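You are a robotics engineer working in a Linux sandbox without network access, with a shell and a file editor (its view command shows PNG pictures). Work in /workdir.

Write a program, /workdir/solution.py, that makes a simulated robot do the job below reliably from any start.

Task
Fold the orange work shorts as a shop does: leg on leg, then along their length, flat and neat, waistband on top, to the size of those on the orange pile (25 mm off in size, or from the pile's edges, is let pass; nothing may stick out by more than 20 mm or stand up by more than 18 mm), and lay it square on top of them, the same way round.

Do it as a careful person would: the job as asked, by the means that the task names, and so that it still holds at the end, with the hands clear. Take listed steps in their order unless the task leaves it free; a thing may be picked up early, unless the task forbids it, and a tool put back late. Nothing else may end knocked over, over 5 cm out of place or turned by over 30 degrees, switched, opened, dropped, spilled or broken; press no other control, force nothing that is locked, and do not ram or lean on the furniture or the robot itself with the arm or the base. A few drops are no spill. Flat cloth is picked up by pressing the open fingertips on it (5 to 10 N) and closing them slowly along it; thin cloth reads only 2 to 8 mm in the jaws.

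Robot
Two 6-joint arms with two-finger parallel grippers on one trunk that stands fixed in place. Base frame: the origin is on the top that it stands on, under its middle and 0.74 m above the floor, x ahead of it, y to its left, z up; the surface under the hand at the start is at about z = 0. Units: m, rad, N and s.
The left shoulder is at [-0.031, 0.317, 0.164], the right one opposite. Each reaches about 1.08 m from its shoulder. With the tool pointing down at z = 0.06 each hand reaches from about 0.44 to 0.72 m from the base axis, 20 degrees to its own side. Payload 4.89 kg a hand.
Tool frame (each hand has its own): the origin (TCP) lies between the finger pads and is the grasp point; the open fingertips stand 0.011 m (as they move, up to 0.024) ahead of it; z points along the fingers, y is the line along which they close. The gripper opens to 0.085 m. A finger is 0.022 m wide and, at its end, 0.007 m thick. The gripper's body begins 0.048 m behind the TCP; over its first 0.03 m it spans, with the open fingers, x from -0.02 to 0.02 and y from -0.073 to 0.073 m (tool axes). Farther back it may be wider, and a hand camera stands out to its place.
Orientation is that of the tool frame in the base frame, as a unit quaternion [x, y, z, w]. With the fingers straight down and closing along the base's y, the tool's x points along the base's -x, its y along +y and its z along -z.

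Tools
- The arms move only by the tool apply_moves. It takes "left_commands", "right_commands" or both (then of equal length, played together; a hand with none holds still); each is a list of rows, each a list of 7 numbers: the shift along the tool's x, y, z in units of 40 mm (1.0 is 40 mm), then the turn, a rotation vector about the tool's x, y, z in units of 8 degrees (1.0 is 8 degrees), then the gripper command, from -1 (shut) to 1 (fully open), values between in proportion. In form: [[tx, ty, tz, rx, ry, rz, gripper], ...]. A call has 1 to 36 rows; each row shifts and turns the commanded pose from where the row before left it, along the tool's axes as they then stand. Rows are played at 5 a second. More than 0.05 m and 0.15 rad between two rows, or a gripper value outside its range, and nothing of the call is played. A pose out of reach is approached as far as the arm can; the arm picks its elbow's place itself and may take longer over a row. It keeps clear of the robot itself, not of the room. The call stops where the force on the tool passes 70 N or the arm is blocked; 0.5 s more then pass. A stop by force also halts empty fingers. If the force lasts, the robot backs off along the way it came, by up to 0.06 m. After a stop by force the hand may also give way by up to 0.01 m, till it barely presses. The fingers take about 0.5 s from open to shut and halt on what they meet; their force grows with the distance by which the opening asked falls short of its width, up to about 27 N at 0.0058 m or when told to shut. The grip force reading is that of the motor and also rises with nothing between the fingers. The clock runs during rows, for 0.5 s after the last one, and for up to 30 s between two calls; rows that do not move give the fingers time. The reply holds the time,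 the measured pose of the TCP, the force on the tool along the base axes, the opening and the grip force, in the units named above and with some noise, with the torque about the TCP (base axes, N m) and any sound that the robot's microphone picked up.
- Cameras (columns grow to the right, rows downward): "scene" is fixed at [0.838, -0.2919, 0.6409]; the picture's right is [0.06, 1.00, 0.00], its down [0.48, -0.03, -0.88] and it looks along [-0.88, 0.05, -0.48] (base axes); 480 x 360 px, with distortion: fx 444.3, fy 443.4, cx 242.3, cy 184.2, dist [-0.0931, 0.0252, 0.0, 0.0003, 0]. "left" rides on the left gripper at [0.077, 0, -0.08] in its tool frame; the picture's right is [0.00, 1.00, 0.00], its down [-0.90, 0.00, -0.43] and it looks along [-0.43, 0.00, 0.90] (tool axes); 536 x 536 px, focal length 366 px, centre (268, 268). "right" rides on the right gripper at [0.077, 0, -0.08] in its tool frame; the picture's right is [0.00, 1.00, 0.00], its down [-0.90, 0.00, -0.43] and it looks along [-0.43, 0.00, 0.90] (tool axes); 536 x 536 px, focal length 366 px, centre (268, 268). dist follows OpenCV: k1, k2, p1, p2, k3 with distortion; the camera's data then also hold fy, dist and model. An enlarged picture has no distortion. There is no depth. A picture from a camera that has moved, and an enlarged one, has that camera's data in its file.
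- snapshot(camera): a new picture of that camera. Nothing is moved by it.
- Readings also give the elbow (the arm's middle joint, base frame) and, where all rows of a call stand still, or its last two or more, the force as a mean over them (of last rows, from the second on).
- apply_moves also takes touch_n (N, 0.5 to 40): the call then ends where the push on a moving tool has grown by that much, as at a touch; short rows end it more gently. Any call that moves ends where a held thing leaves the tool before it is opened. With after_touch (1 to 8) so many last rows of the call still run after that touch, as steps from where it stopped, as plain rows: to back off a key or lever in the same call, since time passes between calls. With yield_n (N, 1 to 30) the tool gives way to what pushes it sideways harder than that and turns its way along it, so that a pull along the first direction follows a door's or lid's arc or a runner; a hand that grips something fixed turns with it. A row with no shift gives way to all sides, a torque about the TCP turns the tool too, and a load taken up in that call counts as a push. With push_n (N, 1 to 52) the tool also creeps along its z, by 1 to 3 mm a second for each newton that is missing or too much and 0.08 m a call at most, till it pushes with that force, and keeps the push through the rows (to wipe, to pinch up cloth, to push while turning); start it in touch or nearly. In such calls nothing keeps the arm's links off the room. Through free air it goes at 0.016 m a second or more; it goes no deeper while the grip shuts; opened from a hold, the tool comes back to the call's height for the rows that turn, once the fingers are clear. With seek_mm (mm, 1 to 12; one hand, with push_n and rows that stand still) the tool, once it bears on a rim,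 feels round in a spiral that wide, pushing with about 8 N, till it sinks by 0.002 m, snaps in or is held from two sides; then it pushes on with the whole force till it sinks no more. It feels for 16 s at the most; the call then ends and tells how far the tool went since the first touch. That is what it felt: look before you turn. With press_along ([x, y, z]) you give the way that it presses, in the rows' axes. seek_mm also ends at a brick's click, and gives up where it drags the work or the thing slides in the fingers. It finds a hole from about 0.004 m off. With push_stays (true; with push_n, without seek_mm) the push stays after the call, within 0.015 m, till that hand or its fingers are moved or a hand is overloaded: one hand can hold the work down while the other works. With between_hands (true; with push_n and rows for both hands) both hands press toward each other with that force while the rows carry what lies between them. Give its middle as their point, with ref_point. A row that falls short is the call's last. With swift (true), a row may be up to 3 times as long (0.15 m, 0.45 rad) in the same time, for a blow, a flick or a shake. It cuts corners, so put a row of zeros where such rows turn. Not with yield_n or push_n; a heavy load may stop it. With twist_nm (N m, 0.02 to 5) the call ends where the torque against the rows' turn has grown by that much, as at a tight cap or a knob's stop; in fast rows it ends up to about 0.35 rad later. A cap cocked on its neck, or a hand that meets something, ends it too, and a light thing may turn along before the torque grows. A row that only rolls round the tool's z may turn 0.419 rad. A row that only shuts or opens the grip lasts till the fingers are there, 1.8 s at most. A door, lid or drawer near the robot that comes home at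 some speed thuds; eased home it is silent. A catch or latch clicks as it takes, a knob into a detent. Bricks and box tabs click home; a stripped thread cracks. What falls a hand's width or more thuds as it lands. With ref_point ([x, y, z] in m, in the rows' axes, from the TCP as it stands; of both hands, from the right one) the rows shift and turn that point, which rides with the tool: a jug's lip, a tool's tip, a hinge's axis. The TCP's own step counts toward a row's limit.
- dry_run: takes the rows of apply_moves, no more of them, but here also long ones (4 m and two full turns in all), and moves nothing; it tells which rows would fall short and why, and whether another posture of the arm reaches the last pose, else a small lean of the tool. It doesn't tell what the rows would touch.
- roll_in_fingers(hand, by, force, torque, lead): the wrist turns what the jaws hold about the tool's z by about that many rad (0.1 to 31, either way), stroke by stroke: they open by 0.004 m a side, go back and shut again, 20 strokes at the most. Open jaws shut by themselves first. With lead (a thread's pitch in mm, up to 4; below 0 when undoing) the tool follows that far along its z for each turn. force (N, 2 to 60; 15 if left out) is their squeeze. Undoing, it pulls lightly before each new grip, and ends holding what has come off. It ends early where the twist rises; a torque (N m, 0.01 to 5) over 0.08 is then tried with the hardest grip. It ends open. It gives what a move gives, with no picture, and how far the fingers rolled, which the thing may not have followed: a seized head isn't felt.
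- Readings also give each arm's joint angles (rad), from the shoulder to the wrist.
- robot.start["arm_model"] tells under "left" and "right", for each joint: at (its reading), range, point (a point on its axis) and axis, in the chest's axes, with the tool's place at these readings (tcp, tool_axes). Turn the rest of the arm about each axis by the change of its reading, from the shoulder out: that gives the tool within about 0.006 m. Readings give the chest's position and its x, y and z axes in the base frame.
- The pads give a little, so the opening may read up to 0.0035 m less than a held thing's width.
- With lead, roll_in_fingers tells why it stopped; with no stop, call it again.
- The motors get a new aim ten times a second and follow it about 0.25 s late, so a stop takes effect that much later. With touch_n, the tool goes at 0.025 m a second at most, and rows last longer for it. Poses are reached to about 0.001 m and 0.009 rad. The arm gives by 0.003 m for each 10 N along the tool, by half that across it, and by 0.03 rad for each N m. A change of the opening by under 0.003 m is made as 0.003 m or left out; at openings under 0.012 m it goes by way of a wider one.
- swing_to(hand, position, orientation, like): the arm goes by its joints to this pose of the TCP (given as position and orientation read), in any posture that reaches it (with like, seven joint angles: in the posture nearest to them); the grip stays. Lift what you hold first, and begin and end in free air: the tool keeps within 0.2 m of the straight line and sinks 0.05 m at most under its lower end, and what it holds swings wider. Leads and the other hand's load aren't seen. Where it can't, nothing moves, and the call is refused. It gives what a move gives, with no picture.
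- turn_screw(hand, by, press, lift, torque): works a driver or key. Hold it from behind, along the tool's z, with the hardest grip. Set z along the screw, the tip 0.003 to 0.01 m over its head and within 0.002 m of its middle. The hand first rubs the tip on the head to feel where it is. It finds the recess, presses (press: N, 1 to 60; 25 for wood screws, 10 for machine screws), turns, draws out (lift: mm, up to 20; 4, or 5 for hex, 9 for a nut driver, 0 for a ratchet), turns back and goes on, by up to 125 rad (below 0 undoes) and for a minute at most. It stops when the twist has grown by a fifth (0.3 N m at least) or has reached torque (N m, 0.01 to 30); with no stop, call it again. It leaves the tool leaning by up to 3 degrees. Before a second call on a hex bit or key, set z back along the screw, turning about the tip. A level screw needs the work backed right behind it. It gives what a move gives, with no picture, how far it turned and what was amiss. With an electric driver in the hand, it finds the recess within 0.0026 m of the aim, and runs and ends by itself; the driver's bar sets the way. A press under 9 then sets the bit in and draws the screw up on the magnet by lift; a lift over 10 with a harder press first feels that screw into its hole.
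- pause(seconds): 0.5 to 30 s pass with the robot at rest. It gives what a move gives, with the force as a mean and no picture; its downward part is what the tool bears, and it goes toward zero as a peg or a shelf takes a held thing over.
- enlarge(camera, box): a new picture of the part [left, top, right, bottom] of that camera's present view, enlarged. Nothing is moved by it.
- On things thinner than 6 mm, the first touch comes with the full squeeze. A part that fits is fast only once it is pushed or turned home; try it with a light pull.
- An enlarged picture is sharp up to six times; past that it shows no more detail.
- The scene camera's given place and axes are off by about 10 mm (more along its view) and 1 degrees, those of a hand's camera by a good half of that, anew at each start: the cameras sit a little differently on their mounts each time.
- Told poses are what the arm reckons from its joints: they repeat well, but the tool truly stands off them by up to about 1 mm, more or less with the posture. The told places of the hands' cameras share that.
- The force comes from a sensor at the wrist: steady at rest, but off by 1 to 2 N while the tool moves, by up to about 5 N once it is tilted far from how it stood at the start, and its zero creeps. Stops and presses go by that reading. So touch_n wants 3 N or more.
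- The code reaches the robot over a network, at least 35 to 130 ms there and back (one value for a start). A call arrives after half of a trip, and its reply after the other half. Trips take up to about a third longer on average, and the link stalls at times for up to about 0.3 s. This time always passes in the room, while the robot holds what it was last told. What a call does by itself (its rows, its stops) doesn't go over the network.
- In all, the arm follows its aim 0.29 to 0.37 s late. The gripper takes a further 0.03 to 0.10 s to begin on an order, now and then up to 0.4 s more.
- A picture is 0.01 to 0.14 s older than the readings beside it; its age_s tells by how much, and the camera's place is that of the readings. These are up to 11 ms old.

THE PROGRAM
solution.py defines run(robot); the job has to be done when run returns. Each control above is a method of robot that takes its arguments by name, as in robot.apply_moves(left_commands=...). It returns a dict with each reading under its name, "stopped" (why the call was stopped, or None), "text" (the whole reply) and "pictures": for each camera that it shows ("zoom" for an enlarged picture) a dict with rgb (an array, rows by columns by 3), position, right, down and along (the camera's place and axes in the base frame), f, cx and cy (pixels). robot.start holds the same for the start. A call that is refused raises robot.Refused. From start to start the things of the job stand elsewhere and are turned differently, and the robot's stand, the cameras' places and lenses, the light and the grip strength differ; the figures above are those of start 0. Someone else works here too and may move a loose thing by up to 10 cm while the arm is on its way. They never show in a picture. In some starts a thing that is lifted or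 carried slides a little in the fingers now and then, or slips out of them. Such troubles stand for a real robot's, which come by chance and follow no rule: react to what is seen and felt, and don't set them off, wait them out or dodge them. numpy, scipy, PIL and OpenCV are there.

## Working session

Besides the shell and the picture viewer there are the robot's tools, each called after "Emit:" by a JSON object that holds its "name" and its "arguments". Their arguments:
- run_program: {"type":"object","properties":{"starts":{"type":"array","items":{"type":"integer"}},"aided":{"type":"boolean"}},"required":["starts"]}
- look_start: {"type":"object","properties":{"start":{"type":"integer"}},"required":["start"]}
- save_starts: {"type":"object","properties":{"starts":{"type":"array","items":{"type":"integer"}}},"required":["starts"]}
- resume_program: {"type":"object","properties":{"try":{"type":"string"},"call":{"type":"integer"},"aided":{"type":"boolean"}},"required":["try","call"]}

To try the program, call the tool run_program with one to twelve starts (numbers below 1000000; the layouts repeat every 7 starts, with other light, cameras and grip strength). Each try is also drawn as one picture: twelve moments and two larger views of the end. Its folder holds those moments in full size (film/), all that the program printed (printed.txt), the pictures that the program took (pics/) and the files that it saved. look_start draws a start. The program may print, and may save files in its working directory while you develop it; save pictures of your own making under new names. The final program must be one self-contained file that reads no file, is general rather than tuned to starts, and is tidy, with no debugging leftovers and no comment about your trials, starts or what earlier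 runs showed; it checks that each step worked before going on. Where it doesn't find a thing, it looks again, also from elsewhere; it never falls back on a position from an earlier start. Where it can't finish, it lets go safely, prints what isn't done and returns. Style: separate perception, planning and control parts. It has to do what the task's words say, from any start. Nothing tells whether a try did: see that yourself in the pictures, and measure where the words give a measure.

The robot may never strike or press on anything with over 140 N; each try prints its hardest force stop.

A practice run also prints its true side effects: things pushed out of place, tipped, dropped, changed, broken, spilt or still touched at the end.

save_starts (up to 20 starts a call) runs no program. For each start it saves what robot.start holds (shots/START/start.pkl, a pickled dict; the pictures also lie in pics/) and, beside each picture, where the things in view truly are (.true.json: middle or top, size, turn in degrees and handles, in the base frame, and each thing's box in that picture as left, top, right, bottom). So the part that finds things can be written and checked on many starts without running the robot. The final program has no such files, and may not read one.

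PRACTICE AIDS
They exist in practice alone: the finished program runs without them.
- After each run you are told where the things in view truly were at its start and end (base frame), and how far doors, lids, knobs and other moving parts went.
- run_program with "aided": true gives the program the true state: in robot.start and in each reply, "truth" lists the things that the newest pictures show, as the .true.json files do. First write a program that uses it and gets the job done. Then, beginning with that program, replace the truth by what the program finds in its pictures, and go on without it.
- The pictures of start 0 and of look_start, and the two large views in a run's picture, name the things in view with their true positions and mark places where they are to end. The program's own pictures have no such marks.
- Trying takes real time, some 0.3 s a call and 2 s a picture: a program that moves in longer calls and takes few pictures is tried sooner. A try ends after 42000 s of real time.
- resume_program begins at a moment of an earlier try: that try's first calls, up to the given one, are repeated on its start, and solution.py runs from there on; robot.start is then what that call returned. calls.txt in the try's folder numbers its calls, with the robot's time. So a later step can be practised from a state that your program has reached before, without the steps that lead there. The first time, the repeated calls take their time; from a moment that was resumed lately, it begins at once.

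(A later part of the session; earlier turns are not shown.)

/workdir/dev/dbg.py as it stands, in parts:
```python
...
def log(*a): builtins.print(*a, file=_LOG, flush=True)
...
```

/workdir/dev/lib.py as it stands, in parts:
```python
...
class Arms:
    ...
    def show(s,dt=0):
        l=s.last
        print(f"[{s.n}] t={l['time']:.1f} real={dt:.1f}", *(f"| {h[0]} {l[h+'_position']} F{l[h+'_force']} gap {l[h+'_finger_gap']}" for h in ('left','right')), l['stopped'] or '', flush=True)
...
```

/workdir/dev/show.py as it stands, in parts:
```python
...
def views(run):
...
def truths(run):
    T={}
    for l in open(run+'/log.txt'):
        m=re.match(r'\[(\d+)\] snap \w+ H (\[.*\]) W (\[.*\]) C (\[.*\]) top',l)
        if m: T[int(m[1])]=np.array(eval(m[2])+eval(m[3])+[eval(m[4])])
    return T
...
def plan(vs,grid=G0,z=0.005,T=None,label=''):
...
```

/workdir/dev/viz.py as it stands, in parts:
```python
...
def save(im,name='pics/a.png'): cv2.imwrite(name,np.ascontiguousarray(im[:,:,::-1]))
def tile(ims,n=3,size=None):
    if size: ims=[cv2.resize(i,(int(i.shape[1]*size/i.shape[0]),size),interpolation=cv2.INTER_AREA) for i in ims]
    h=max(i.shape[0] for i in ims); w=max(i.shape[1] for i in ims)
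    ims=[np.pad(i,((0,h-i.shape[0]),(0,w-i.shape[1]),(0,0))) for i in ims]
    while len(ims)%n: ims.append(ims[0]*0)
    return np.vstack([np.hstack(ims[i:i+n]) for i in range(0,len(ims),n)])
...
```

```bash
cd /workdir; cat dev/see.py dev/job.py
```

```text
CAMERA_PLACE = np.array([0.077, 0, -0.08])
CAMERA_AXES = np.array([[0, 1, 0], [-0.903, 0, -0.43], [-0.43, 0, 0.903]]).T
def orange(rgb):
    """Pixels of orange cloth: clearly redder than wood, whatever the light's cast."""
    red, green, blue = np.log(cv2.GaussianBlur(rgb, (0, 0), 0.7).astype(np.float32) + 3).transpose(2, 0, 1)
    redness = red - green - 0.7 * (green - blue)
    plain = (redness < 0.17) & (red > np.log(50))
    return (redness > (np.median(redness[plain]) if plain.any() else 0.04) + 0.16) & (red > np.log(30))
class View:
    """One picture of a hand camera with its place in the base frame."""
    def __init__(self, picture, hand, gap=OPEN):
        self.rgb, self.hand, self.gap = picture['rgb'], hand, gap
        self.f, self.centre = float(picture['f']), np.array([picture['cx'], picture['cy']], float)
        self.origin = np.array(picture['position'], float)
        self.axes = np.array([picture['right'], picture['down'], picture['along']], float).T
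    def corrected(self, error):
        view = object.__new__(View); view.__dict__.update(self.__dict__)
        view.origin = self.origin + self.axes @ error[:3]
        view.axes = self.axes @ Rot.from_rotvec(error[3:]).as_matrix()
        return view
    def pixels(self, points):
        local = (np.asarray(points, float) - self.origin) @ self.axes
        return self.centre + self.f * local[..., :2] / np.maximum(local[..., 2:], 1e-3)
    def on_level(self, pixels, z=0.0):
        flat = (np.asarray(pixels, float) - self.centre) / self.f
        rays = np.concatenate([flat, np.ones_like(flat[..., :1])], -1) @ self.axes.T
        return self.origin + rays * ((z - self.origin[2]) / rays[..., 2:])
    def clear(self):
        """Pixels that the hand's own fingers leave free."""
        mask = np.ones(self.rgb.shape[:2], np.uint8)
        for sign in (-1, 1):
            inner, tip = self.gap / 2 - 0.004, tip_length(self.gap) + 0.004
            sections = ((tip, inner, inner + 0.017), (tip - 0.035, inner, inner + 0.026), (-0.045, inner, 0.08))
            for near, far in zip(sections, sections[1:]):
                box = np.array([(x, sign * y, z) for z, *ys in (near, far) for y in ys for x in (-0.016, 0.016)])
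                local = (box - CAMERA_PLACE) @ CAMERA_AXES
                outline = self.centre + self.f * local[:, :2] / local[:, 2:]
                cv2.fillConvexPoly(mask, cv2.convexHull(outline.astype(np.int32)), 0)
        return mask

class Grid:
    def __init__(self, x0, x1, y0, y1, step):
        self.corner, self.step = np.array([x0, y0]), step
        self.x, self.y = np.meshgrid(np.arange(x0, x1, step), np.arange(y0, y1, step), indexing='ij')
    def sample(self, view, image, z=0.0):
        uv = (view.pixels(np.stack([self.x, self.y, np.full_like(self.x, z)], -1)) - PIX).astype(np.float32)
        return cv2.remap(image, uv[..., 0], uv[..., 1], cv2.INTER_LINEAR)
    def xy(self, cells):
        return self.corner + self.step * np.asarray(cells, float)[..., ::-1]
    def cells(self, xy):
        return ((np.asarray(xy, float)[..., :2] - self.corner) / self.step)[..., ::-1]
PIX=0.5
def table_matches(views):
    grid = Grid(0.12, 0.55, -0.9, 0.55, 0.0015)
    half, reach = 14, 18
    maps, valid = [], []
    for view in views:
        grey = cv2.cvtColor(view.rgb, cv2.COLOR_RGB2GRAY).astype(np.float32)
        flat = grid.sample(view, grey)
        maps.append(cv2.GaussianBlur(flat, (0, 0), 1.0) - cv2.GaussianBlur(flat, (0, 0), 8))
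        bare = view.clear() & ~cv2.dilate(orange(view.rgb).astype(np.uint8), np.ones((15, 15), np.uint8))
        valid.append(cv2.erode(grid.sample(view, bare * 255) // 255, np.ones((2 * half + 5,) * 2, np.uint8)))
    matches = []
    for i in range(len(views)):
        for j in range(i):
            both = valid[i] & valid[j]
            both[:half + reach] = both[-half - reach - 1:] = 0
            both[:, :half + reach] = both[:, -half - reach - 1:] = 0
            corners = cv2.goodFeaturesToTrack(maps[i], 40, 0.05, 20, mask=both, blockSize=9) if both.any() else None
            here, there = [], []
            for c, r in ([] if corners is None else corners.reshape(-1, 2).astype(int)):
                patch = maps[i][r - half:r + half + 1, c - half:c + half + 1]
                m = half + reach
                score = cv2.matchTemplate(maps[j][r - m:r + m + 1, c - m:c + m + 1], patch, cv2.TM_CCOEFF_NORMED)
                _, best, _, (u, v) = cv2.minMaxLoc(score)
                if best > 0.8 and 0 < min(u, v) and max(u, v) < 2 * reach:
                    peak = lambda a, b, d: 0.5 * (a - d) / (a - 2 * b + d)
                    here.append((c, r))
                    there.append((c - reach + u + peak(*score[v, u - 1:u + 2]), r - reach + v + peak(*score[v - 1:v + 2, u])))
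            if here:
                matches.append([(k, views[k].pixels(np.c_[grid.xy(cells), np.zeros(len(cells))])) for k, cells in ((i, here), (j, there))])
    return matches
def mount_errors(views):
    matches = table_matches(views)
    spread = np.tile([0.004] * 3 + [0.008] * 3, 2)
    def misfit(x):
        errors = dict(zip(('left', 'right'), (x * spread).reshape(2, 6)))
        fixed = [view.corrected(errors[view.hand]) for view in views]
        gaps = [(fixed[i].on_level(a) - fixed[j].on_level(b))[:, :2].ravel() / 0.001 for (i, a), (j, b) in matches]
        return np.concatenate(gaps + [x])
    fit = least_squares(misfit, np.zeros(12), loss='soft_l1')
    mount_errors.info=(len(fit.fun)//2, np.median(np.abs(misfit(np.zeros(12)))), np.median(np.abs(fit.fun)))
    return dict(zip(('left', 'right'), (fit.x * spread).reshape(2, 6)))

BENCH = Grid(0.0, 0.57, -0.5, 0.5, 0.002)
def footprint(views, grid=BENCH, z=0.004):
    """Cells that look orange in every view that shows them."""
    votes = np.zeros(grid.x.shape, int); vetoes = votes.copy()
    for view in views:
        both = grid.sample(view, np.dstack([view.clear(), orange(view.rgb)]).astype(np.uint8) * 255, z)
        shown, cloth = both[..., 0] == 255, both[..., 1] > 127
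        votes += shown & cloth; vetoes += shown & ~cloth
    return cv2.morphologyEx(((votes > 0) & (vetoes == 0)).astype(np.uint8), cv2.MORPH_OPEN, np.ones((3, 3), np.uint8))
def blob_points(mask, grid=BENCH):
    count, labels, stats, _ = cv2.connectedComponentsWithStats(mask)
    if count < 2: return np.zeros((0, 2))
    chosen = labels == 1 + np.argmax(stats[1:, cv2.CC_STAT_AREA])
    return np.stack([grid.x[chosen], grid.y[chosen]], 1)
def far_tip(points, direction):
    """The outermost point along `direction`, and the way from it into the cloth."""
    reach = points @ direction
    tip = points[reach > reach.max() - 0.003].mean(0)
    near = points[np.linalg.norm(points - tip, axis=1) < 0.06]
    return tip, unit(near.mean(0) - tip)
REST = {h: [pose()] for h in HANDS}
class Job:
    def __init__(s, robot):
        s.robot = robot; s.arms = Arms(robot); s.errors = {h: np.zeros(6) for h in HANDS}
    def look(s, hand):
        return View(s.robot.snapshot(camera=hand)['pictures'][hand], hand, s.arms.gap(hand)).corrected(s.errors[hand])
    def both(s): return [s.look(h) for h in HANDS]
    def zooms(s, view, size=170):
        m = cv2.morphologyEx((orange(view.rgb) & (view.clear() > 0)).astype(np.uint8), cv2.MORPH_OPEN, np.ones((5, 5), np.uint8)); m[400:] = 0
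        n, l, st, _ = cv2.connectedComponentsWithStats(m)
        if n < 2: return
        k = 1 + np.argmax(st[1:, 4]); x, y, w, h = st[k, :4]; m = l == k
        for v in np.linspace(max(0, min(y - 5, 536 - size)), min(536 - size, max(0, y + h + 5 - size)), int(np.ceil((h + 10) / size))):
            for u in np.linspace(max(0, min(x - 5, 536 - size)), min(536 - size, max(0, x + w + 5 - size)), int(np.ceil((w + 10) / size))):
                if m[int(v):int(v) + size, int(u):int(u) + size].sum() > 300: s.robot.enlarge(camera=view.hand, box=[int(u), int(v), int(u) + size, int(v) + size])
    def survey(s):
        a = s.arms; views = []
        a.move({h: pose(z=0.42, gap=OPEN) for h in HANDS}, ease=0)
        a.move({'left': pose((0.35, 0.2), 0.3, 40), 'right': pose((0.25, -0.62), 0.48, -90)}, 0.6, then=REST); views += s.both()
        a.move({'left': pose((0.33, 0.22), 0.25, -20), 'right': pose((0.36, -0.3), 0.27, 0)}, 0.6, then=REST); views += s.both()
        a.move({h: pose((0.33, 0.22 * SIDE[h]), 0.5, -90 * SIDE[h]) for h in HANDS}, 0.6, then=REST); views += s.both()
        s.errors = mount_errors(views); log('calib', mount_errors.info[0]); pickle.dump(s.errors, open('errors.pkl', 'wb'))
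    def pinch(s, spots, gap=0.07, z=0.0, via=None, lean=(0, 0)):
        a = s.arms; rows = {}
        for h, (xy, yaw) in spots.items():
            rows[h] = [pose(z=z + tip_length(gap) + d) for d in (0.03, 0.01, 0, 0)]
            rows[h] += [pose(xy + 0.0015 * k * heading(yaw), z + tip_length(g), gap=g) for g, k in zip(np.linspace(gap, 0, 5)[1:], (1, -1, 1, -1))] + [pose(xy)]
        if a.move({h: (via or {}).get(h, []) + [pose(xy, 0.075 + z, yaw, lean, gap)] for h, (xy, yaw) in spots.items()}, 0.5, then=rows): return False
        return all(a.gap(h) > 0.001 for h in spots)
    def release_rows(s, z=0.004, gap=0.045):
        return [pose(z=z + tip_length(0) + 0.004), pose(z=z + tip_length(gap / 2), gap=gap / 2), pose(z=z + tip_length(gap), gap=gap), pose(), pose(z=z + 0.045), pose(z=z + 0.085)]
    def overview(s, zoom=False, label='', y=0.0):
        s.arms.move({h: pose((0.35, y + 0.15 * SIDE[h]), 0.46, -90 * SIDE[h], (0, 0), OPEN) for h in HANDS}, 0.6, then=REST)
        log('OVER', label); views = s.both()
        if zoom:
            for v in views: s.zooms(v)
        return views
    def tip(s, views, direction, y0=-0.45, x0=0.12):
        m = footprint(views); m[(BENCH.y < y0) | (BENCH.x < x0)] = 0
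        tip, inward = far_tip(blob_points(m), np.array(direction, float))
        C = s.robot.corners(); d = np.linalg.norm(C - np.r_[tip, 0], axis=1); i = int(np.argmin(d))
        log('TIP', tip, round(bearing(inward)), 'HHWW'[i] + str(i), round(d[i], 3))
        return tip, inward, i
    def stretch(s, most, force=5):
        a = s.arms; line = a.position('left') - a.position('right'); d = np.linalg.norm(line)
        a.move({h: pose(*np.split(a.position(h) + SIDE[h] * unit(line) * max(most - d, 0.002) / 2, [2])) for h in HANDS}, 0.12, ease=0, touch_n=force)
        d = np.linalg.norm(a.position('left') - a.position('right')); log('SPAN', round(d, 3)); return d
    def shake(s, hands, dx=0.04):
        a = s.arms
        a.play({h: [pose(a.aim[h][:2] + (k * dx, 0)) for k in (-1, -1, 0, 0, -1, -1, 0, 0, 0)] for h in hands})
    def scene(s, label): log('SCENE', label); s.robot.snapshot(camera='scene')
def yaw_near(yaw, hand): return -90 * SIDE[hand] + wrap(yaw + 90 * SIDE[hand])
def chain(*steps): return {h: [st[h] for st in steps] for h in steps[0]}
def pair(x, y, z, half, **kw): return {h: pose((x, y + SIDE[h] * half), z, **kw) for h in HANDS}
def to_waistband(job, xy, z, yaw):
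    a = job.arms
    if not job.pinch({'right': (np.array(xy), yaw)}, OPEN, z, {'right': [pose(xy, 0.3, yaw)]}): return
    a.move({'right': [pose((0.26, -0.14), 0.3), pose((0.33, -0.04), 0.70, 90, (0, 25)), pose((0.35, -0.08), 0.58, lean=(0, 15)), pose((0.41, -0.56), 0.22, lean=(0, 0))],
            'left': [pose(), pose((0.36, 0.35), 0.42), pose(), pose((0.36, 0.0), 0.36)]}, 0.45, then=REST)
    tip, inward, i = job.tip([job.look('left')], (0, 1))
    if not job.pinch({'left': (tip + 0.025 * inward, yaw_near(bearing(inward), 'left'))}): return
    a.move({'right': [pose((0.43, -0.42), 0.15), pose(z=0.2, gap=OPEN), pose(z=0.35), pose((0.38, -0.35), 0.42), pose(), pose((0.36, 0.0), 0.36)],
            'left': [pose(), pose(), pose((0.34, -0.02), 0.3, -90), pose((0.32, 0.02), 0.755, lean=(0, -35)), pose((0.33, 0.08), 0.68, lean=(0, -25)), pose((0.38, 0.70), 0.26, lean=(0, 0))]}, 0.45, then=REST)
    tip, inward, i = job.tip([job.look('right')], (0, -1))
    if not job.pinch({'right': (tip + 0.025 * inward, yaw_near(bearing(inward), 'right'))}): return
    a.move({'left': [pose((0.40, 0.55), 0.45), pose((0.49, 0.27), 0.54, -90)], 'right': [pose((0.40, 0.02), 0.3), pose((0.49, -0.27), 0.54, 90)]}, 0.45)
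    half = (job.stretch(0.62) - 0.005) / 2
    job.scene('HH')
    a.move(chain(pair(0.53, 0, 0.50, half), pair(0.52, 0, 0.43, half), pair(0.21, 0, 0.26, half), pair(0.17, 0, 0.2, 0.2)), 0.3,
           then={h: [pose(z=0.21, gap=OPEN), pose(z=0.23), pose(z=0.26)] for h in HANDS})
    return True
```

```bash
cd /workdir; cat dev/e7.py; cat dev/show.py
```

```text
def waist(robot):
    C = robot.corners(); W = C[2:, :2]; W = W[np.argsort(-W[:, 1])]
    along = unit(W[1] - W[0]); inward = np.array([-along[1], along[0]]); inward *= np.sign(inward @ (np.array(robot.truth['centre'][:2]) - W[0]))
    return W, along, inward
def sheet(F, e, span, shift, vc, alpha, theta=0.0, lift=0.0):
    """hands on the waistband while the cloth lies on the table up to v=vc and rises at alpha"""
    n = np.array([e[1], -e[0]]); out = {}
    t = np.array([np.cos(np.radians(theta)), -np.sin(np.radians(theta))]); ax = np.array([-t[1], t[0]]); M = np.stack([n, e], 1)
    m0 = np.array([0.15, vc])
    for h, u in span.items():
        d = np.array([u, 0.03]) - m0; r = -d @ ax
        xy = F + M @ (m0 - (0, 0.275)) + shift * (M @ ax) + (d @ t) * (M @ t) - r * np.cos(np.radians(alpha)) * (M @ ax)
        out[h] = pose(xy, r * np.sin(np.radians(alpha)) + 0.024 + lift, yaw_near(bearing(M @ t) + (0 if h == 'left' else 180), h))
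    return out
def run(robot):
    robot = Spy(robot); job = Job(robot); a = job.arms; k = start_no() % 12
    job.survey(); pile = robot.pile
    if not to_waistband(job, *[((0.10, -0.14), 0.035, 90), ((0.16, -0.13), 0.003, 90)][k // 6]): return
    job.overview(True, 'HH'); variant = k % 3; branch = (k // 3) % 2
    W, along, inward = waist(robot); log('WAIST', W.ravel(), np.linalg.norm(W[0] - W[1]), 'variant', variant, branch)
    if np.linalg.norm(W[0] - W[1]) < 0.28: return
    if variant == 1:
        spots = {h: (W[i] + SIDE[h] * along * 0.022 + 0.015 * inward, yaw_near(bearing(SIDE[h] * along), h)) for i, h in enumerate(HANDS)}
        if not job.pinch(spots, 0.055): return
        half = np.linalg.norm(W[0] - W[1]) / 2 - 0.025
        a.move(chain({h: pose(z=0.12) for h in HANDS}, {h: pose((0.3, SIDE[h] * half), 0.56, -90 * SIDE[h]) for h in HANDS}), 0.4)
        half = (job.stretch(0.39) - 0.008) / 2; job.shake(HANDS); job.scene('WW')
        a.move(chain(pair(0.14, -0.0, 0.53, half), pair(0.14, 0, 0.47, half), pair(0.35, 0, 0.25, half), pair(0.49, 0, 0.04, half)), 0.3, then={h: job.release_rows() for h in HANDS})
        job.overview(True, 'WW'); W, along, inward = waist(robot); log('WAIST', W.ravel(), np.linalg.norm(W[0] - W[1]))
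    mid = W.mean(0); R = np.linalg.norm(W[0] - W[1]) / 2
    a.move({'right': pose((0.36, -0.42), 0.35)}, 0.6)
    if variant < 2:
        yaw = bearing(-inward); yaw = wrap(yaw)
        if not job.pinch({'left': (W[0] + 0.015 * along + 0.022 * inward, yaw)}, 0.055): return
        r = R - 0.028
        path = [pose(mid + 0.022 * inward - along * r * np.cos(t), 0.03 + 0.85 * r * np.sin(t), lean=along * 45 * t / np.pi) for t in np.linspace(0, np.pi, 7)[1:]]
        path[-1][:2] += 0.012 * along; path[-1][2] = 0.032
        end = path[-1][:2]
        a.move({'left': path}, 0.22, then={'left': [pose(z=0.034, gap=0.02), pose(z=0.04, gap=0.04), pose(end + 0.01 * along, 0.06), pose(end + 0.02 * along, 0.1)]})
    else:
        if not job.pinch({'left': (mid + 0.022 * inward, wrap(bearing(-inward)))}, 0.06): return
        a.move({'left': [pose(z=0.2), pose((0.3, 0.05), 0.56), pose((0.15, 0.05), 0.56, -90, (0, 30))]}, 0.35, then={'left': [pose()] * 2}); job.scene('C')
        a.move({'left': [pose((0.15, 0.05), 0.5), pose((0.35, 0.04), 0.27, lean=(0, 20)), pose((0.48, 0.04), 0.04, lean=(0, 0))]}, 0.3, then={'left': job.release_rows()})
    job.overview(True, 'half', -0.05)
    C = robot.corners(); W = C[2:, :2].mean(0); N = np.array(robot.truth['neck'][:2]); log('MATCH W', C[2] - C[3], 'len', np.linalg.norm(W - N))
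    along = unit(W - N); inward = np.array([-along[1], along[0]]); inward *= np.sign(inward @ (np.array(robot.truth['centre'][:2]) - W))
    spots = {'left': (N + 0.02 * along + 0.018 * inward, yaw_near(bearing(along), 'left')), 'right': (W - 0.022 * along + 0.018 * inward, yaw_near(bearing(-along), 'right'))}
    d = np.linalg.norm(spots['left'][0] - spots['right'][0])
    if d < 0.125 or along[1] > -0.5: log('too close', d); return
    if not job.pinch(spots, 0.06, 0.001): return
    F = np.array([0.22, 0.07]); e = heading(10); span = {'left': 0.02, 'right': 0.02 + d}
    a.move(chain({h: pose(z=0.12) for h in HANDS}, sheet(F, e, span, 0.02, 0.48, 90, 10, 0.07)), 0.4)
    span['right'] = 0.02 + job.stretch(0.19) - 0.004; job.shake(HANDS); job.scene('WC'); job.both()
    a.move(chain(sheet(F, e, span, 0.10, 0.48, 90, 10, 0.03), sheet(F, e, span, 0.095, 0.48, 88, 10, -0.01), sheet(F, e, span, 0.0, 0.40, 58, 10), sheet(F, e, span, 0, 0.275, 75, 3)), 0.25, then=REST)
    log('HEM'); job.both(); C = robot.corners(); hem = np.mean((C[:2, :2] - F) @ e); log('hem at', hem, (C[:2, :2] - F) @ np.array([e[1], -e[0]]))
    F = F + e * np.clip(hem - 0.205, -0.05, 0.02)
    end = sheet(F, e, span, 0, 0.275, 180, 0, 0.02)
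    a.move(chain(sheet(F, e, span, 0, 0.275, 90, 0, -0.03), sheet(F, e, span, 0, 0.275, 135, 0, -0.04), end), 0.22, then={h: job.release_rows() for h in HANDS})
    views = job.overview(True, 'packet', -0.05)
    P = blob_points(footprint(views, z=0.01)); n = np.array([e[1], -e[0]]); u, v = P @ n, P @ e
    log('PACKET', np.ptp(u), np.ptp(v), 'top', robot.truth['top_z'])
    E = heading(pile['yaw'] + 90); Nn = np.array([E[1], -E[0]]); PF = np.array(pile['centre'][:2]) - 0.139 * E - 0.155 * Nn; turn = bearing(E) - bearing(e)
    a.move({'left': pose((0.36, 0.4), 0.35)}, 0.6)
    yaw = bearing(n); lean = -15 * Nn
    if branch == 0:
        u0 = u.min() + 0.14; v0 = v[np.abs(u - u0) < 0.02].min()
        if not job.pinch({'right': (u0 * n + (v0 + 0.018) * e, yaw)}, 0.07, 0.002, {'right': [pose(z=0.3, yaw=yaw)]}): return
        g = PF + 0.14 * Nn
        a.move({'right': [pose(z=0.1), pose(a.aim['right'][:2] + 0.14 * e, 0.36), pose((0.43, -0.42), 0.36), pose(g + 0.33 * E, 0.35, yaw + turn)]}, 0.3, then={'right': [pose()] * 2}); job.scene('carry'); job.look('left')
        a.move({'right': [pose(g + 0.32 * E, 0.31), pose(g + 0.15 * E, 0.2, lean=lean), pose(g + 0.03 * E, 0.07)]}, 0.2, then={'right': job.release_rows(0.036, 0.06)})
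    else:
        u0 = u.min() + 0.115; v0 = v[np.abs(u - u0) < 0.02].max()
        if not job.pinch({'right': (u0 * n + (v0 - 0.018) * e, yaw)}, 0.06, 0.001, {'right': [pose(z=0.3, yaw=yaw)]}): return
        def one(*args):
            p = sheet(PF, E, {'right': 0.115}, *args)['right']; p[2] += 0.032; p[3] = yaw + turn; return p
        a.move({'right': [pose(z=0.1), pose(a.aim['right'][:2] - 0.2 * e, 0.3), pose(a.aim['right'][:2] - 0.1 * e, 0.55), pose((0.43, -0.42), 0.55), one(0.08, 0.48, 90, 0, 0.04)]}, 0.3, then={'right': [pose()] * 2}); job.scene('carry'); job.look('left')
        end = one(0, 0.275, 180, 0, 0.02); end[4:6] = lean
        a.move({'right': [one(0.075, 0.48, 88, 0, -0.01), one(0, 0.40, 58), one(0, 0.275, 75), one(0, 0.275, 90, 0, -0.03), one(0, 0.275, 135, 0, -0.04), end]}, 0.22, then={'right': job.release_rows(0.04)})
    a.move({'right': [pose(z=0.25), pose((0.2, -0.62), 0.48, -90, (0, 0), OPEN)]}, 0.5, then=REST); log('OVER pile'); job.zooms(job.look('right')); job.scene('end')
    log('END', robot.truth)
import sys,glob,re; sys.path.insert(0,'/workdir/dev')
import os
if os.path.exists('/workdir/pics/a.png'): os.remove('/workdir/pics/a.png')
from viz import load,save,tile
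import pickle,os,json
for f in ('head','move','see'): exec(open(f'/workdir/dev/{f}.py').read())
def views(run):
    try: E=pickle.load(open(run+'/errors.pkl','rb'))
    except Exception: E={h:np.zeros(6) for h in HANDS}
    out={}; hand='right'; gaps={}; g={h:OPEN for h in HANDS}
    for l in open(run+'/log.txt'):
        m=re.match(r'\[(\d+)\] t=.*?g([\d.]+) \|.*?g([\d.]+)',l)
        if m: g=dict(left=float(m[2])/1000,right=float(m[3])/1000)
        m=re.match(r'\[(\d+)\] snap',l)
        if m: gaps[int(m[1])]=g
    calls=[int(l.split()[0]) for l in open(run+'/calls.txt') if l.split()[-1] in('snapshot','enlarge')]
    calls=iter(calls)
    for f in sorted(glob.glob(run+'/pics/*.png'),key=lambda f:int(os.path.basename(f).split('_')[0])):
        k,cam=os.path.basename(f)[:-4].split('_'); k=int(k)
        if k==0: continue
        k=next(calls)
        if cam=='scene': out[k]=(f,cam,'right'); continue
        out[k]=(f,cam,hand:=(cam if cam!='zoom' else hand))
    class L(dict):
        def __getitem__(s,k):
            f,cam,hand=dict.__getitem__(s,k); p=load(f); v=View(p,hand,gaps.get(k,{hand:OPEN})[hand]).corrected(E[hand]); v.cam=cam; return v
        def cam(s,k): return dict.__getitem__(s,k)[1]
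    return L(out)
def truths(run):
    T={}
    for l in open(run+'/log.txt'):
        m=re.match(r'\[(\d+)\] snap \w+ H (\[.*\]) W (\[.*\]) C (\[.*\]) top',l)
        if m: T[int(m[1])]=np.array(eval(m[2])+eval(m[3])+[eval(m[4])])
    return T
G0=Grid(0.05,0.6,-0.42,0.42,0.002)
def plan(vs,grid=G0,z=0.005,T=None,label=''):
    acc=0;W=0
    for v in vs:
        d=np.hypot(grid.x-v.origin[0],grid.y-v.origin[1]); w=(grid.sample(v,(v.clear() if v.cam!='zoom' else np.ones((536,536),np.uint8))*255,z)==255)*np.exp(-d*40)*(v.f/366)**4+1e-30
        acc=acc+grid.sample(v,v.rgb,z)*w[...,None]; W=W+w
    im=np.ascontiguousarray((acc/W[...,None]).astype(np.uint8))
    for x in np.arange(-0.2,0.7,0.1):
        for y in np.arange(-1,0.7,0.1): cv2.circle(im,tuple(grid.cells((x,y)).round().astype(int)),1,(0,255,255) if abs(y)>0.01 else (255,255,255),-1)
    if T is not None:
        for p,n in zip(T,('H0','H1','W2','W3','C')):
            c=tuple(grid.cells(p).round().astype(int)); cv2.circle(im,c,2,(0,255,0),-1); cv2.putText(im,n+(f' {p[2]*100:.0f}' if p[2]>0.025 else ''),(c[0]+4,c[1]),0,0.4,(0,255,0),1)
    cv2.putText(im,label,(3,12),0,0.45,(255,255,0),1); return im
```

View /workdir/start0/pics/000_scene.png

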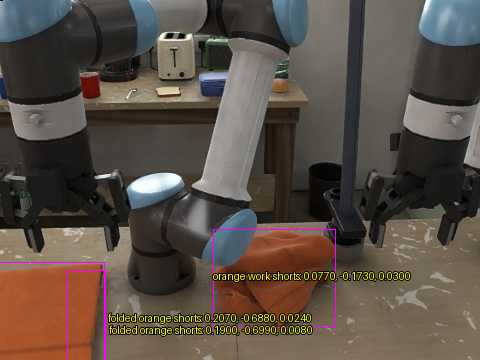

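```bash
cd /workdir; cat dev/head.py dev/dbg.py dev/move.py dev/see.py dev/job.py dev/e7.py > solution.py; cat dev/fake.py dev/fake2.py /tmp/t.py; cat dev/viz.py; ls shots; cat shots/0/pics/*scene*true.json
```

```text
"""Kinematic stand-in for the robot: checks reach and clearance of a script without cloth."""
import sys,pickle,numpy as np,cv2
exec(open('/workdir/dev/lib.py').read()); exec(open('/workdir/dev/kin.py').read())
class Fake:
    class Refused(Exception): pass
    def __init__(s,start=0,reading=None):
        s.start=pickle.load(open(f'/workdir/shots/{start}/start.pkl','rb')); s.ch={h:Chain(s.start,h) for h in('left','right')}
        if reading: s.start.update(reading)
        s.q={h:joints(s.start,h) for h in s.ch}; s.state=dict(s.start); s.t=0; s.truth=None
    def apply_moves(s,left_commands=None,right_commands=None,**kw):
        cmd={h:c for h,c in(('left',left_commands),('right',right_commands)) if c}; n=len(next(iter(cmd.values())))
        pose={h:s.ch[h].fk(s.q[h])[:2] for h in cmd}; worst={}
        for k in range(n):
            for h in cmd:
                r=np.array(cmd[h][k]); p,R=pose[h]; lim=3 if kw.get('swift') else 1
                assert np.linalg.norm(r[:3])*0.04<=0.05*lim and (np.linalg.norm(r[3:6])*np.radians(8)<=0.15*lim or np.abs(r[:5]).max()<1e-3),r
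                pose[h]=(p+R@r[:3]*0.04,R@Rot.from_rotvec(r[3:6]*np.radians(8)).as_matrix())
                q,e=s.ch[h].ik(*pose[h],s.q[h]); dq=np.abs(q-s.q[h]).max(); s.q[h]=q
                B=s.ch[h].balls(q); g=room_gap(B); g['reach']=-e if e>0.002 else 1; g['self']=self_gap(B); g['dq']=0.35-dq if dq>0.35 else 1; g['sing']=abs(np.sin(q[4]))*0.15
                for a,b in g.items(): worst[h[0]+'.'+a]=min(worst.get(h[0]+'.'+a,(9,0)),(round(float(b),3),k))
                s.state[h+'_finger_gap']=round(0.0425*(r[6]+1),4)
            worst['pair']=min(worst.get('pair',(9,0)),(round(float(pair_gap(*(s.ch[h].balls(s.q[h]) for h in s.ch))),3),k))
        bad={k:v for k,v in worst.items() if v[0]<0.02}
        for h in s.ch:
            p,R=s.ch[h].fk(s.q[h])[:2]; s.state[h+'_position']=p.round(4).tolist(); s.state[h+'_orientation']=Rot.from_matrix(R).as_quat().tolist()
            s.state[h+'_joint angles']=np.insert(s.q[h],2,0).round(3).tolist()
        print('   q',*(s.q[h].round(2) for h in cmd),'  !!!! '+str(bad) if bad else '')
        s.t+=n*0.2+0.5; s.state['time']=s.t; s.state['truth']=s.truth
        return dict(s.state)
    def snapshot(s,camera): return dict(s.start)
    def enlarge(s,camera,box): return dict(pictures=dict(zoom=s.start['pictures'][camera]))
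    def pause(s,seconds): s.t+=seconds; return dict(s.state)
import sys,pickle,os
for f in ('head','dbg','move','see','kin'): exec(open(f'/workdir/dev/{f}.py').read())
_src=open('/workdir/dev/fake.py').read(); exec(_src[_src.index('class Fake'):].replace("print('   q',*(s.q[h].round(2) for h in cmd),'  !!!! '+str(bad) if bad else '')","bad={k:v for k,v in bad.items() if 'dq' not in k}; bad and print('  !!!! '+str(bad))").replace("s.state[h+'_finger_gap']=round(0.0425*(r[6]+1),4)","s.state[h+'_finger_gap']=max(0.003,round(0.0425*(r[6]+1),4))"))
Fake.start_text=''
exec(open('/workdir/dev/fake2.py').read()); exec(open('/workdir/dev/job.py').read()); exec(open('/workdir/dev/e7.py').read())
r=Fake(int(os.environ.get('ST',0))%7); r.state['text']=''; r.state['stopped']=None
for h in HANDS: r.start['pictures'].setdefault(h,r.start['pictures']['scene'])
mount_errors=lambda v:{h:np.zeros(6) for h in HANDS}; mount_errors.info=[0]
pickle.dump=lambda *a:0
tips=iter([((0.35,-0.07),(0,-1),0),((0.34,0.08),(0,1),3)])
Job.tip=lambda s,*a,**k:[np.array(v) if i<2 else v for i,v in enumerate(next(tips))]
Job.zooms=lambda *a:0
_st=Job.stretch; Job.stretch=lambda s,most,force=5:_st(s,most-0.03)
_ov=Job.overview
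def ov(s,z=False,label='',y=0):
    T=s.robot.truth
    if label in('HH','WW'): T['own_corners']=[[0,0,0],[0,0,0],[0.48,0.185,0],[0.47,-0.185,0]]
    if label=='half': T['own_corners']=[[0.42,-0.2,0],[0.42,-0.2,0],[0.48,-0.185,0],[0.47,-0.185,0]]
    return _ov(s,z,label,y)
Job.overview=ov
def keep(s,r):
    if s.truth is None: s.truth=dict(centre=[0.3,0,0],neck=[0.47,0,0],own_corners=[[0,0,0]]*4,top_z=0); s.pile=dict(centre=eval(os.environ.get('P','[0.207,-0.688]')),yaw=-84)
Spy.keep=keep
blob_points=lambda m: np.array([(x,y) for x in np.arange(0.22,0.5,0.01) for y in np.arange(-0.2,0.1,0.01)])
run(r)
import numpy as np, cv2, pickle, json, sys, os
def load(path):
    if path.endswith('.pkl'): return pickle.load(open(path,'rb'))['pic']
    d=json.load(open(path[:-4]+'.json')); d={k:(np.array(v) if isinstance(v,list) else v) for k,v in d.items()}
    d['rgb']=cv2.imread(path)[:,:,::-1].copy(); return d
def project(p,P):
    d=np.asarray(P,float)-np.array(p['position']); z=d@np.array(p['along']); x=d@np.array(p['right'])/z; y=d@np.array(p['down'])/z
    if p.get('dist') is not None:
        k1,k2,p1,p2,k3=p['dist']; r=x*x+y*y; f=1+k1*r+k2*r*r+k3*r**3
        x,y=x*f+2*p1*x*y+p2*(r+2*x*x), y*f+p1*(r+2*y*y)+2*p2*x*y
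    u=p['cx']+p['f']*x; v=p['cy']+p.get('fy',p['f'])*y
    return np.stack([np.where(z>0,u,-1e4),np.where(z>0,v,-1e4)],-1)
def ray(p,uv):
    uv=np.asarray(uv,float); x=(uv[...,0]-p['cx'])/p['f']; y=(uv[...,1]-p['cy'])/p.get('fy',p['f'])
    if p.get('dist') is not None:
        q=cv2.undistortPoints(np.stack([x,y],-1).reshape(-1,1,2),np.eye(3),np.array(p['dist'],float)).reshape(x.shape+(2,)); x,y=q[...,0],q[...,1]
    return x[...,None]*p['right']+y[...,None]*p['down']+p['along']
def onplane(p,uv,z=0):
    r=ray(p,uv); return p['position']+r*((z-p['position'][2])/r[...,2])[...,None]
def top(p,x0,x1,y0,y1,res=0.001,z=0,grid=0.1):
    xs=np.arange(x0,x1,res); ys=np.arange(y0,y1,res); Y,X=np.meshgrid(ys,xs)
    uv=project(p,np.stack([X,Y,X*0+z],-1)).astype(np.float32)
    im=cv2.remap(p['rgb'],uv[...,0],uv[...,1],cv2.INTER_CUBIC)
    if grid:
        for x in np.arange(np.ceil(x0/grid-1e-6),x1/grid)*grid:
            r=int(round((x-x0)/res)); im[r:r+1,::4]=(0,255,255); cv2.putText(im,f'{x:.2f}',(2,r-2),0,0.4,(255,255,0),1)
        for y in np.arange(np.ceil(y0/grid-1e-6),y1/grid)*grid:
            c=int(round((y-y0)/res)); im[::4,c:c+1]=(0,255,255); cv2.putText(im,f'{y:.2f}',(c+2,12),0,0.4,(255,255,0),1)
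    return im
def save(im,name='pics/a.png'): cv2.imwrite(name,np.ascontiguousarray(im[:,:,::-1]))
def tile(ims,n=3,size=None):
    if size: ims=[cv2.resize(i,(int(i.shape[1]*size/i.shape[0]),size),interpolation=cv2.INTER_AREA) for i in ims]
    h=max(i.shape[0] for i in ims); w=max(i.shape[1] for i in ims)
    ims=[np.pad(i,((0,h-i.shape[0]),(0,w-i.shape[1]),(0,0))) for i in ims]
    while len(ims)%n: ims.append(ims[0]*0)
    return np.vstack([np.hstack(ims[i:i+n]) for i in range(0,len(ims),n)])
if __name__=='__main__':
    import glob
    d=sys.argv[1]; fs=sorted(glob.glob(d+'/pics/*.png')); lo=int(sys.argv[2]) if len(sys.argv)>2 else 1; hi=int(sys.argv[3]) if len(sys.argv)>3 else 9999
    size=int(sys.argv[4]) if len(sys.argv)>4 else 400; n=int(sys.argv[5]) if len(sys.argv)>5 else 3
    ims=[]
    for f in fs:
        k=int(os.path.basename(f).split('_')[0])
        if lo<=k<=hi:
            im=cv2.imread(f)[:,:,::-1].copy(); im=cv2.resize(im,(size,int(im.shape[0]*size/im.shape[1])),interpolation=cv2.INTER_AREA); cv2.putText(im,os.path.basename(f)[:-4],(4,14),0,0.5,(255,255,0),1); ims.append(im)
    save(tile(ims,n))
0
1
10
11
12
13
2
3
4
5
6
7
8
9
{"time_s": 0.0, "things": [{"name": "orange work shorts", "centre": [0.077, -0.173, 0.03], "corners": [[0.24, -0.182, 0.008], [0.088, -0.043, 0.066], [-0.082, -0.126, 0.011], [0.129, -0.305, 0.026]], "top_z": 0.094, "own_corners": [[0.02, -0.175, 0.001], [0.109, -0.068, 0.002], [0.053, -0.143, 0.029], [0.187, -0.122, 0.002]], "lies_open": 0.22, "neck": [0.156, -0.108, 0.002], "box": [213, 229, 335, 327]}, {"name": "folded orange shorts", "centre": [0.207, -0.688, 0.024], "size": [0.317, 0.278, 0.016], "yaw": -84.0, "tilt": 0, "foot_top_z": [0.016, 0.032], "box": [-7, 262, 104, 371]}, {"name": "folded orange shorts", "centre":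 [0.19, -0.699, 0.008], "size": [0.317, 0.278, 0.016], "yaw": -86.0, "tilt": 0, "foot_top_z": [-0.003, 0.018], "box": [67, 270, 105, 371]}]}
```

Emit:
{"name": "run_program", "arguments": {"starts": [36,37,38,39,40,41,42,43,44,45,46,47], "aided": true}}

```text
start 36: the program ran to its end; ended at 55 s after 48 calls; force stops 0; side effects: none; picture: runs/011_start36/film.png
truly, at the start (base frame, m): orange work shorts middle [0.077, -0.173, 0.03], its own corners (two of the hem, then the upper outer ends) [[0.02, -0.175, 0.001], [0.109, -0.068, 0.002], [0.053, -0.143, 0.029], [0.187, -0.122, 0.002]], the middle of its top edge [0.156, -0.108, 0.002], 22% lying open
truly, at the end (base frame, m): orange work shorts middle [0.195, -0.147, 0.021], its own corners (two of the hem, then the upper outer ends) [[0.144, -0.236, 0.001], [0.262, 0.055, 0.014], [0.264, -0.259, 0.038], [0.278, -0.25, 0.007]], the middle of its top edge [0.306, -0.112, 0.012], 28% lying open

start 37: the program ran to its end; ended at 74 s after 76 calls; force stops 0; side effects: none; picture: runs/011_start37/film.png
truly, at the start (base frame, m): orange work shorts middle [0.077, -0.173, 0.03], its own corners (two of the hem, then the upper outer ends) [[0.02, -0.175, 0.001], [0.109, -0.068, 0.002], [0.053, -0.143, 0.029], [0.187, -0.122, 0.002]], the middle of its top edge [0.156, -0.108, 0.002], 22% lying open; folded orange shorts middle [0.135, -0.678, 0.024], turned -81.0 degrees; folded orange shorts middle [0.12, -0.688, 0.008], turned -84.0 degrees
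truly, at the end (base frame, m): orange work shorts middle [0.35, -0.075, 0.011], its own corners (two of the hem, then the upper outer ends) [[0.08, -0.254, 0.004], [0.354, 0.199, 0.018], [0.519, -0.193, 0.037], [0.531, -0.169, 0.01]], the middle of its top edge [0.517, -0.038, 0.021], 58% lying open

start 38: the program ran to its end; ended at 39 s after 32 calls; force stops 0; side effects: none; picture: runs/011_start38/film.png
truly, at the start (base frame, m): orange work shorts middle [0.077, -0.173, 0.03], its own corners (two of the hem, then the upper outer ends) [[0.02, -0.175, 0.001], [0.109, -0.068, 0.002], [0.053, -0.143, 0.029], [0.187, -0.122, 0.002]], the middle of its top edge [0.156, -0.108, 0.002], 22% lying open; folded orange shorts middle [0.109, -0.703, 0.024], turned -100.0 degrees; folded orange shorts middle [0.092, -0.704, 0.008], turned -102.0 degrees
truly, at the end (base frame, m): orange work shorts middle [0.398, 0.24, 0.022], its own corners (two of the hem, then the upper outer ends) [[0.436, 0.362, 0.002], [0.126, 0.206, 0.005], [0.461, 0.364, 0.032], [0.474, 0.243, 0.002]], the middle of its top edge [0.578, 0.256, 0.003], 29% lying open

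start 39: the program ran to its end; ended at 54 s after 52 calls; force stops 0; side effects: none; picture: runs/011_start39/film.png
truly, at the start (base frame, m): orange work shorts middle [0.077, -0.173, 0.03], its own corners (two of the hem, then the upper outer ends) [[0.02, -0.175, 0.001], [0.109, -0.068, 0.002], [0.053, -0.143, 0.029], [0.187, -0.122, 0.002]], the middle of its top edge [0.156, -0.108, 0.002], 22% lying open
truly, at the end (base frame, m): orange work shorts middle [0.217, -0.086, 0.012], its own corners (two of the hem, then the upper outer ends) [[0.154, -0.218, 0.002], [0.278, 0.231, 0.004], [0.318, -0.222, 0.038], [0.339, -0.228, 0.001]], the middle of its top edge [0.39, -0.094, 0.016], 44% lying open

start 40: the program ran to its end; ended at 74 s after 71 calls; force stops 0; side effects: none; picture: runs/011_start40/film.png
truly, at the start (base frame, m): orange work shorts middle [0.077, -0.173, 0.03], its own corners (two of the hem, then the upper outer ends) [[0.02, -0.175, 0.001], [0.109, -0.068, 0.002], [0.053, -0.143, 0.029], [0.187, -0.122, 0.002]], the middle of its top edge [0.156, -0.108, 0.002], 22% lying open
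truly, at the end (base frame, m): orange work shorts middle [0.18, -0.13, 0.023], its own corners (two of the hem, then the upper outer ends) [[0.384, -0.137, 0.01], [0.234, 0.136, 0.002], [0.205, -0.236, 0.064], [0.178, -0.332, 0.009]], the middle of its top edge [0.167, -0.184, 0.004], 34% lying open

start 41: the program ran to its end; ended at 63 s after 47 calls; force stops 0; side effects: none; picture: runs/011_start41/film.png
truly, at the start (base frame, m): orange work shorts middle [0.077, -0.173, 0.03], its own corners (two of the hem, then the upper outer ends) [[0.02, -0.175, 0.001], [0.109, -0.068, 0.002], [0.053, -0.143, 0.029], [0.187, -0.122, 0.002]], the middle of its top edge [0.156, -0.108, 0.002], 22% lying open; folded orange shorts middle [0.077, -0.68, 0.024], turned -88.0 degrees; folded orange shorts middle [0.058, -0.694, 0.008], turned -90.0 degrees
truly, at the end (base frame, m): orange work shorts middle [0.337, 0.082, 0.026], its own corners (two of the hem, then the upper outer ends) [[0.195, 0.014, 0.01], [0.203, 0.108, 0.008], [0.362, 0.009, 0.002], [0.399, 0.004, 0.003]], the middle of its top edge [0.403, 0.092, 0.034], 23% lying open

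start 42: the program ran to its end; ended at 58 s after 50 calls; force stops 0; side effects: none; picture: runs/011_start42/film.png
truly, at the start (base frame, m): orange work shorts middle [0.077, -0.173, 0.03], its own corners (two of the hem, then the upper outer ends) [[0.02, -0.175, 0.001], [0.109, -0.068, 0.002], [0.053, -0.143, 0.029], [0.187, -0.122, 0.002]], the middle of its top edge [0.156, -0.108, 0.002], 22% lying open; folded orange shorts middle [0.207, -0.688, 0.024], turned -84.0 degrees; folded orange shorts middle [0.19, -0.699, 0.008], turned -86.0 degrees
truly, at the end (base frame, m): orange work shorts middle [0.335, -0.112, 0.012], its own corners (two of the hem, then the upper outer ends) [[0.187, -0.299, 0.009], [0.392, 0.153, 0.01], [0.538, -0.113, 0.004], [0.464, -0.181, 0.005]], the middle of its top edge [0.513, -0.091, 0.008], 39% lying open

start 43: the program ran to its end; ended at 41 s after 36 calls; force stops 0; side effects: none; picture: runs/011_start43/film.png
truly, at the start (base frame, m): orange work shorts middle [0.077, -0.173, 0.03], its own corners (two of the hem, then the upper outer ends) [[0.02, -0.175, 0.001], [0.109, -0.068, 0.002], [0.053, -0.143, 0.029], [0.187, -0.122, 0.002]], the middle of its top edge [0.156, -0.108, 0.002], 22% lying open
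truly, at the end (base frame, m): orange work shorts middle [0.186, -0.07, 0.018], its own corners (two of the hem, then the upper outer ends) [[0.207, -0.247, 0.002], [0.145, 0.315, 0.007], [0.222, -0.091, 0.004], [0.188, -0.318, 0.01]], the middle of its top edge [0.281, -0.208, 0.001], 40% lying open

start 44: the program ran to its end; ended at 56 s after 49 calls; force stops 0; side effects: none; picture: runs/011_start44/film.png
truly, at the start (base frame, m): orange work shorts middle [0.077, -0.173, 0.03], its own corners (two of the hem, then the upper outer ends) [[0.02, -0.175, 0.001], [0.109, -0.068, 0.002], [0.053, -0.143, 0.029], [0.187, -0.122, 0.002]], the middle of its top edge [0.156, -0.108, 0.002], 22% lying open
truly, at the end (base frame, m): orange work shorts middle [0.294, 0.074, 0.02], its own corners (two of the hem, then the upper outer ends) [[0.051, 0.131, 0.002], [0.156, 0.094, 0.001], [0.446, 0.026, 0.002], [0.423, 0.025, 0.001]], the middle of its top edge [0.485, 0.006, 0.027], 32% lying open

start 45: the program ran to its end; ended at 55 s after 50 calls; force stops 0; side effects: none; picture: runs/011_start45/film.png
truly, at the start (base frame, m): orange work shorts middle [0.077, -0.173, 0.03], its own corners (two of the hem, then the upper outer ends) [[0.02, -0.175, 0.001], [0.109, -0.068, 0.002], [0.053, -0.143, 0.029], [0.187, -0.122, 0.002]], the middle of its top edge [0.156, -0.108, 0.002], 22% lying open; folded orange shorts middle [0.109, -0.703, 0.024], turned -99.0 degrees; folded orange shorts middle [0.092, -0.704, 0.008], turned -102.0 degrees
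truly, at the end (base frame, m): orange work shorts middle [0.304, -0.1, 0.012], its own corners (two of the hem, then the upper outer ends) [[0.174, -0.243, 0.006], [0.456, 0.061, 0.004], [0.438, -0.237, 0.016], [0.444, -0.215, 0.007]], the middle of its top edge [0.46, -0.107, 0.013], 41% lying open

start 46: the program ran to its end; ended at 83 s after 71 calls; force stops 0; side effects: none; picture: runs/011_start46/film.png
truly, at the start (base frame, m): orange work shorts middle [0.077, -0.173, 0.03], its own corners (two of the hem, then the upper outer ends) [[0.02, -0.175, 0.001], [0.109, -0.068, 0.002], [0.053, -0.143, 0.029], [0.187, -0.122, 0.002]], the middle of its top edge [0.156, -0.108, 0.002], 22% lying open; folded orange shorts middle [0.206, -0.673, 0.024], turned -77.0 degrees
truly, at the end (base frame, m): orange work shorts middle [0.335, -0.105, 0.012], its own corners (two of the hem, then the upper outer ends) [[0.104, -0.262, 0.021], [0.354, 0.127, 0.017], [0.422, -0.212, 0.008], [0.421, -0.171, 0.012]], the middle of its top edge [0.397, -0.042, 0.014], 49% lying open

start 47: the program ran to its end; ended at 63 s after 50 calls; force stops 0; side effects: none; picture: runs/011_start47/film.png
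truly, at the start (base frame, m): orange work shorts middle [0.077, -0.173, 0.03], its own corners (two of the hem, then the upper outer ends) [[0.02, -0.175, 0.001], [0.109, -0.068, 0.002], [0.053, -0.143, 0.029], [0.187, -0.122, 0.002]], the middle of its top edge [0.156, -0.108, 0.002], 22% lying open; folded orange shorts middle [0.132, -0.688, 0.024], turned -77.0 degrees; folded orange shorts middle [0.117, -0.696, 0.008], turned -79.0 degrees
truly, at the end (base frame, m): orange work shorts middle [0.326, 0.097, 0.021], its own corners (two of the hem, then the upper outer ends) [[0.199, 0.168, 0.001], [0.204, 0.042, 0.011], [0.377, 0.024, 0.016], [0.344, 0.004, 0.021]], the middle of its top edge [0.481, 0.006, 0.03], 31% lying open
```

```bash
cd /workdir; for s in 36 37 38 39 40 41 42 43 44 45 46 47; do echo "== $s"; grep -E '^(TIP|SPAN|WAIST|MATCH|too|hem|PACKET)' runs/011_start$s/log.txt | tr '\n' ';'; echo; tail -1 runs/011_start$s/log.txt | cut -c1-230; done
```

```text
== 36
TIP [ 0.331 -0.335] -85 H1 0.024;TIP [0.281 0.207] 84 H0 0.084;SPAN 0.594;WAIST [ 0.291  0.128  0.271 -0.24 ] 0.3685430775363987 variant 0 0;MATCH W [-0.014 -0.009  0.031] len 0.1467353059082919;too close 0.10473530590829189;
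too close 0.10473530590829189
== 37
TIP [ 0.34  -0.333] -114 H1 0.008;TIP [0.355 0.17 ] 108 H0 0.016;SPAN 0.62;WAIST [ 0.382  0.223  0.438 -0.139] 0.36630588310863915 variant 1 0;SPAN 0.338;WAIST [ 0.503  0.185  0.511 -0.178] 0.3630881435684729;MATCH W [-0.012 -0.024  0.027] len 0.14322360140703067;too close 0.10122360140703066;
too close 0.10122360140703066
== 38
TIP [ 0.327 -0.379] -76 H1 0.021;TIP [ 0.406 -0.449] 90 H0 0.032;SPAN 0.621;WAIST [0.461 0.364 0.474 0.243] 0.12169634341261039 variant 2 0;
WAIST [0.461 0.364 0.474 0.243] 0.12169634341261039 variant 2 0
== 39
TIP [ 0.335 -0.323] -101 H1 0.005;TIP [0.27  0.171] 85 H0 0.097;SPAN 0.618;WAIST [ 0.426  0.092  0.328 -0.224] 0.3308473968463406 variant 0 1;MATCH W [-0.021  0.006  0.037] len 0.14471782889471496;too close 0.10271782889471498;
too close 0.10271782889471498
== 40
TIP [ 0.336 -0.331] -103 H1 0.01;TIP [0.427 0.165] 106 W3 0.015;SPAN 0.62;WAIST [ 0.273 -0.057  0.175 -0.324] 0.28441694745566765 variant 1 1;SPAN 0.39;WAIST [ 0.273 -0.057  0.175 -0.324] 0.28441694745566765;MATCH W [0.027 0.096 0.055] len 0.10295751551003941;too close 0.060957515510039424;
too close 0.060957515510039424
== 41
TIP [ 0.343 -0.325] -103 H1 0.004;TIP [0.307 0.164] 97 H0 0.034;SPAN 0.619;WAIST [ 0.308 -0.01   0.217 -0.295] 0.29917553375902917 variant 2 1;MATCH W [-0.037  0.005 -0.001] len 0.08841097216974826;too close 0.04641097216974827;
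too close 0.04641097216974827
== 42
TIP [ 0.418 -0.181] -96 H1 0.017;TIP [0.403 0.147] 113 H0 0.026;SPAN 0.619;WAIST [ 0.409  0.107  0.47  -0.175] 0.28852209620755215 variant 0 0;MATCH W [ 0.074  0.068 -0.001] len 0.05727128425310541;too close 0.015271284253105396;
too close 0.015271284253105396
== 43
TIP [ 0.417 -0.181] -96 H1 0.017;TIP [0.347 0.159] 100 W3 0.012;SPAN 0.619;WAIST [ 0.222 -0.091  0.188 -0.318] 0.22953213282675697 variant 1 0;
WAIST [ 0.222 -0.091  0.188 -0.318] 0.22953213282675697 variant 1 0
== 44
TIP [ 0.383 -0.183] -91 H1 0.017;TIP [0.352 0.131] 82 H0 0.039;SPAN 0.619;WAIST [ 0.452  0.163  0.457 -0.201] 0.36403433903960214 variant 2 0;MATCH W [0.023 0.001 0.001] len 0.054134092769713975;too close 0.01213409276971397;
too close 0.01213409276971397
== 45
TIP [ 0.407 -0.191] -96 H1 0.016;TIP [0.449 0.131] 103 H0 0.013;SPAN 0.619;WAIST [ 0.475  0.146  0.437 -0.22 ] 0.36796738985948196 variant 0 1;MATCH W [-0.006 -0.022  0.009] len 0.12050726119201281;too close 0.0785072611920128;
too close 0.0785072611920128
== 46
TIP [ 0.421 -0.181] -92 H1 0.017;TIP [0.448 0.139] 106 H0 0.019;SPAN 0.619;WAIST [ 0.453  0.168  0.451 -0.203] 0.37100539079641415 variant 1 1;SPAN 0.342;WAIST [ 0.409  0.177  0.421 -0.179] 0.35620218977429097;MATCH W [ 0.001 -0.041 -0.004] len 0.15149422431234794;too close 0.10949422431234794;
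too close 0.10949422431234794
== 47
TIP [ 0.393 -0.189] -93 H1 0.017;TIP [0.331 0.123] 92 H0 0.016;SPAN 0.62;WAIST [ 0.455  0.139  0.416 -0.226] 0.3670776484614665 variant 2 1;MATCH W [ 0.033  0.02  -0.005] len 0.12076526818584886;too close 0.07876526818584886;
too close 0.07876526818584886
```

```bash
cd /workdir; cat > /tmp/s.py <<'E'
exec(open('/workdir/dev/show.py').read())
def overs(run):
    L=open(run+'/log.txt').read().split('\n'); out={}
    for i,l in enumerate(L):
        if l.startswith('OVER'):
            ks=[int(re.match(r'\[(\d+)\]',x)[1]) for x in L[i+1:i+3] if re.match(r'\[(\d+)\] snap',x)]
            out.setdefault(l.split()[1] if len(l.split())>1 else '',[]).append(ks)
    return out
if __name__=='__main__':
    rn,label=sys.argv[1],sys.argv[2]; ims=[]
    for run in sorted(glob.glob(f'/workdir/runs/{rn}_*'),key=lambda r:int(r.split('start')[1])):
        o=overs(run)
        for ks in o.get(label,[]):
            V=views(run);T=truths(run)
            ims.append(plan([V[k] for k in ks],T=T.get(ks[-1]),label=run.split('start')[1]+label))
    save(tile(ims,3 if len(ims)<10 else 4),'/workdir/pics/a.png')
E
cp /tmp/s.py dev/ov.py; python3 dev/ov.py 011 HH
```

```text
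(no output)
```

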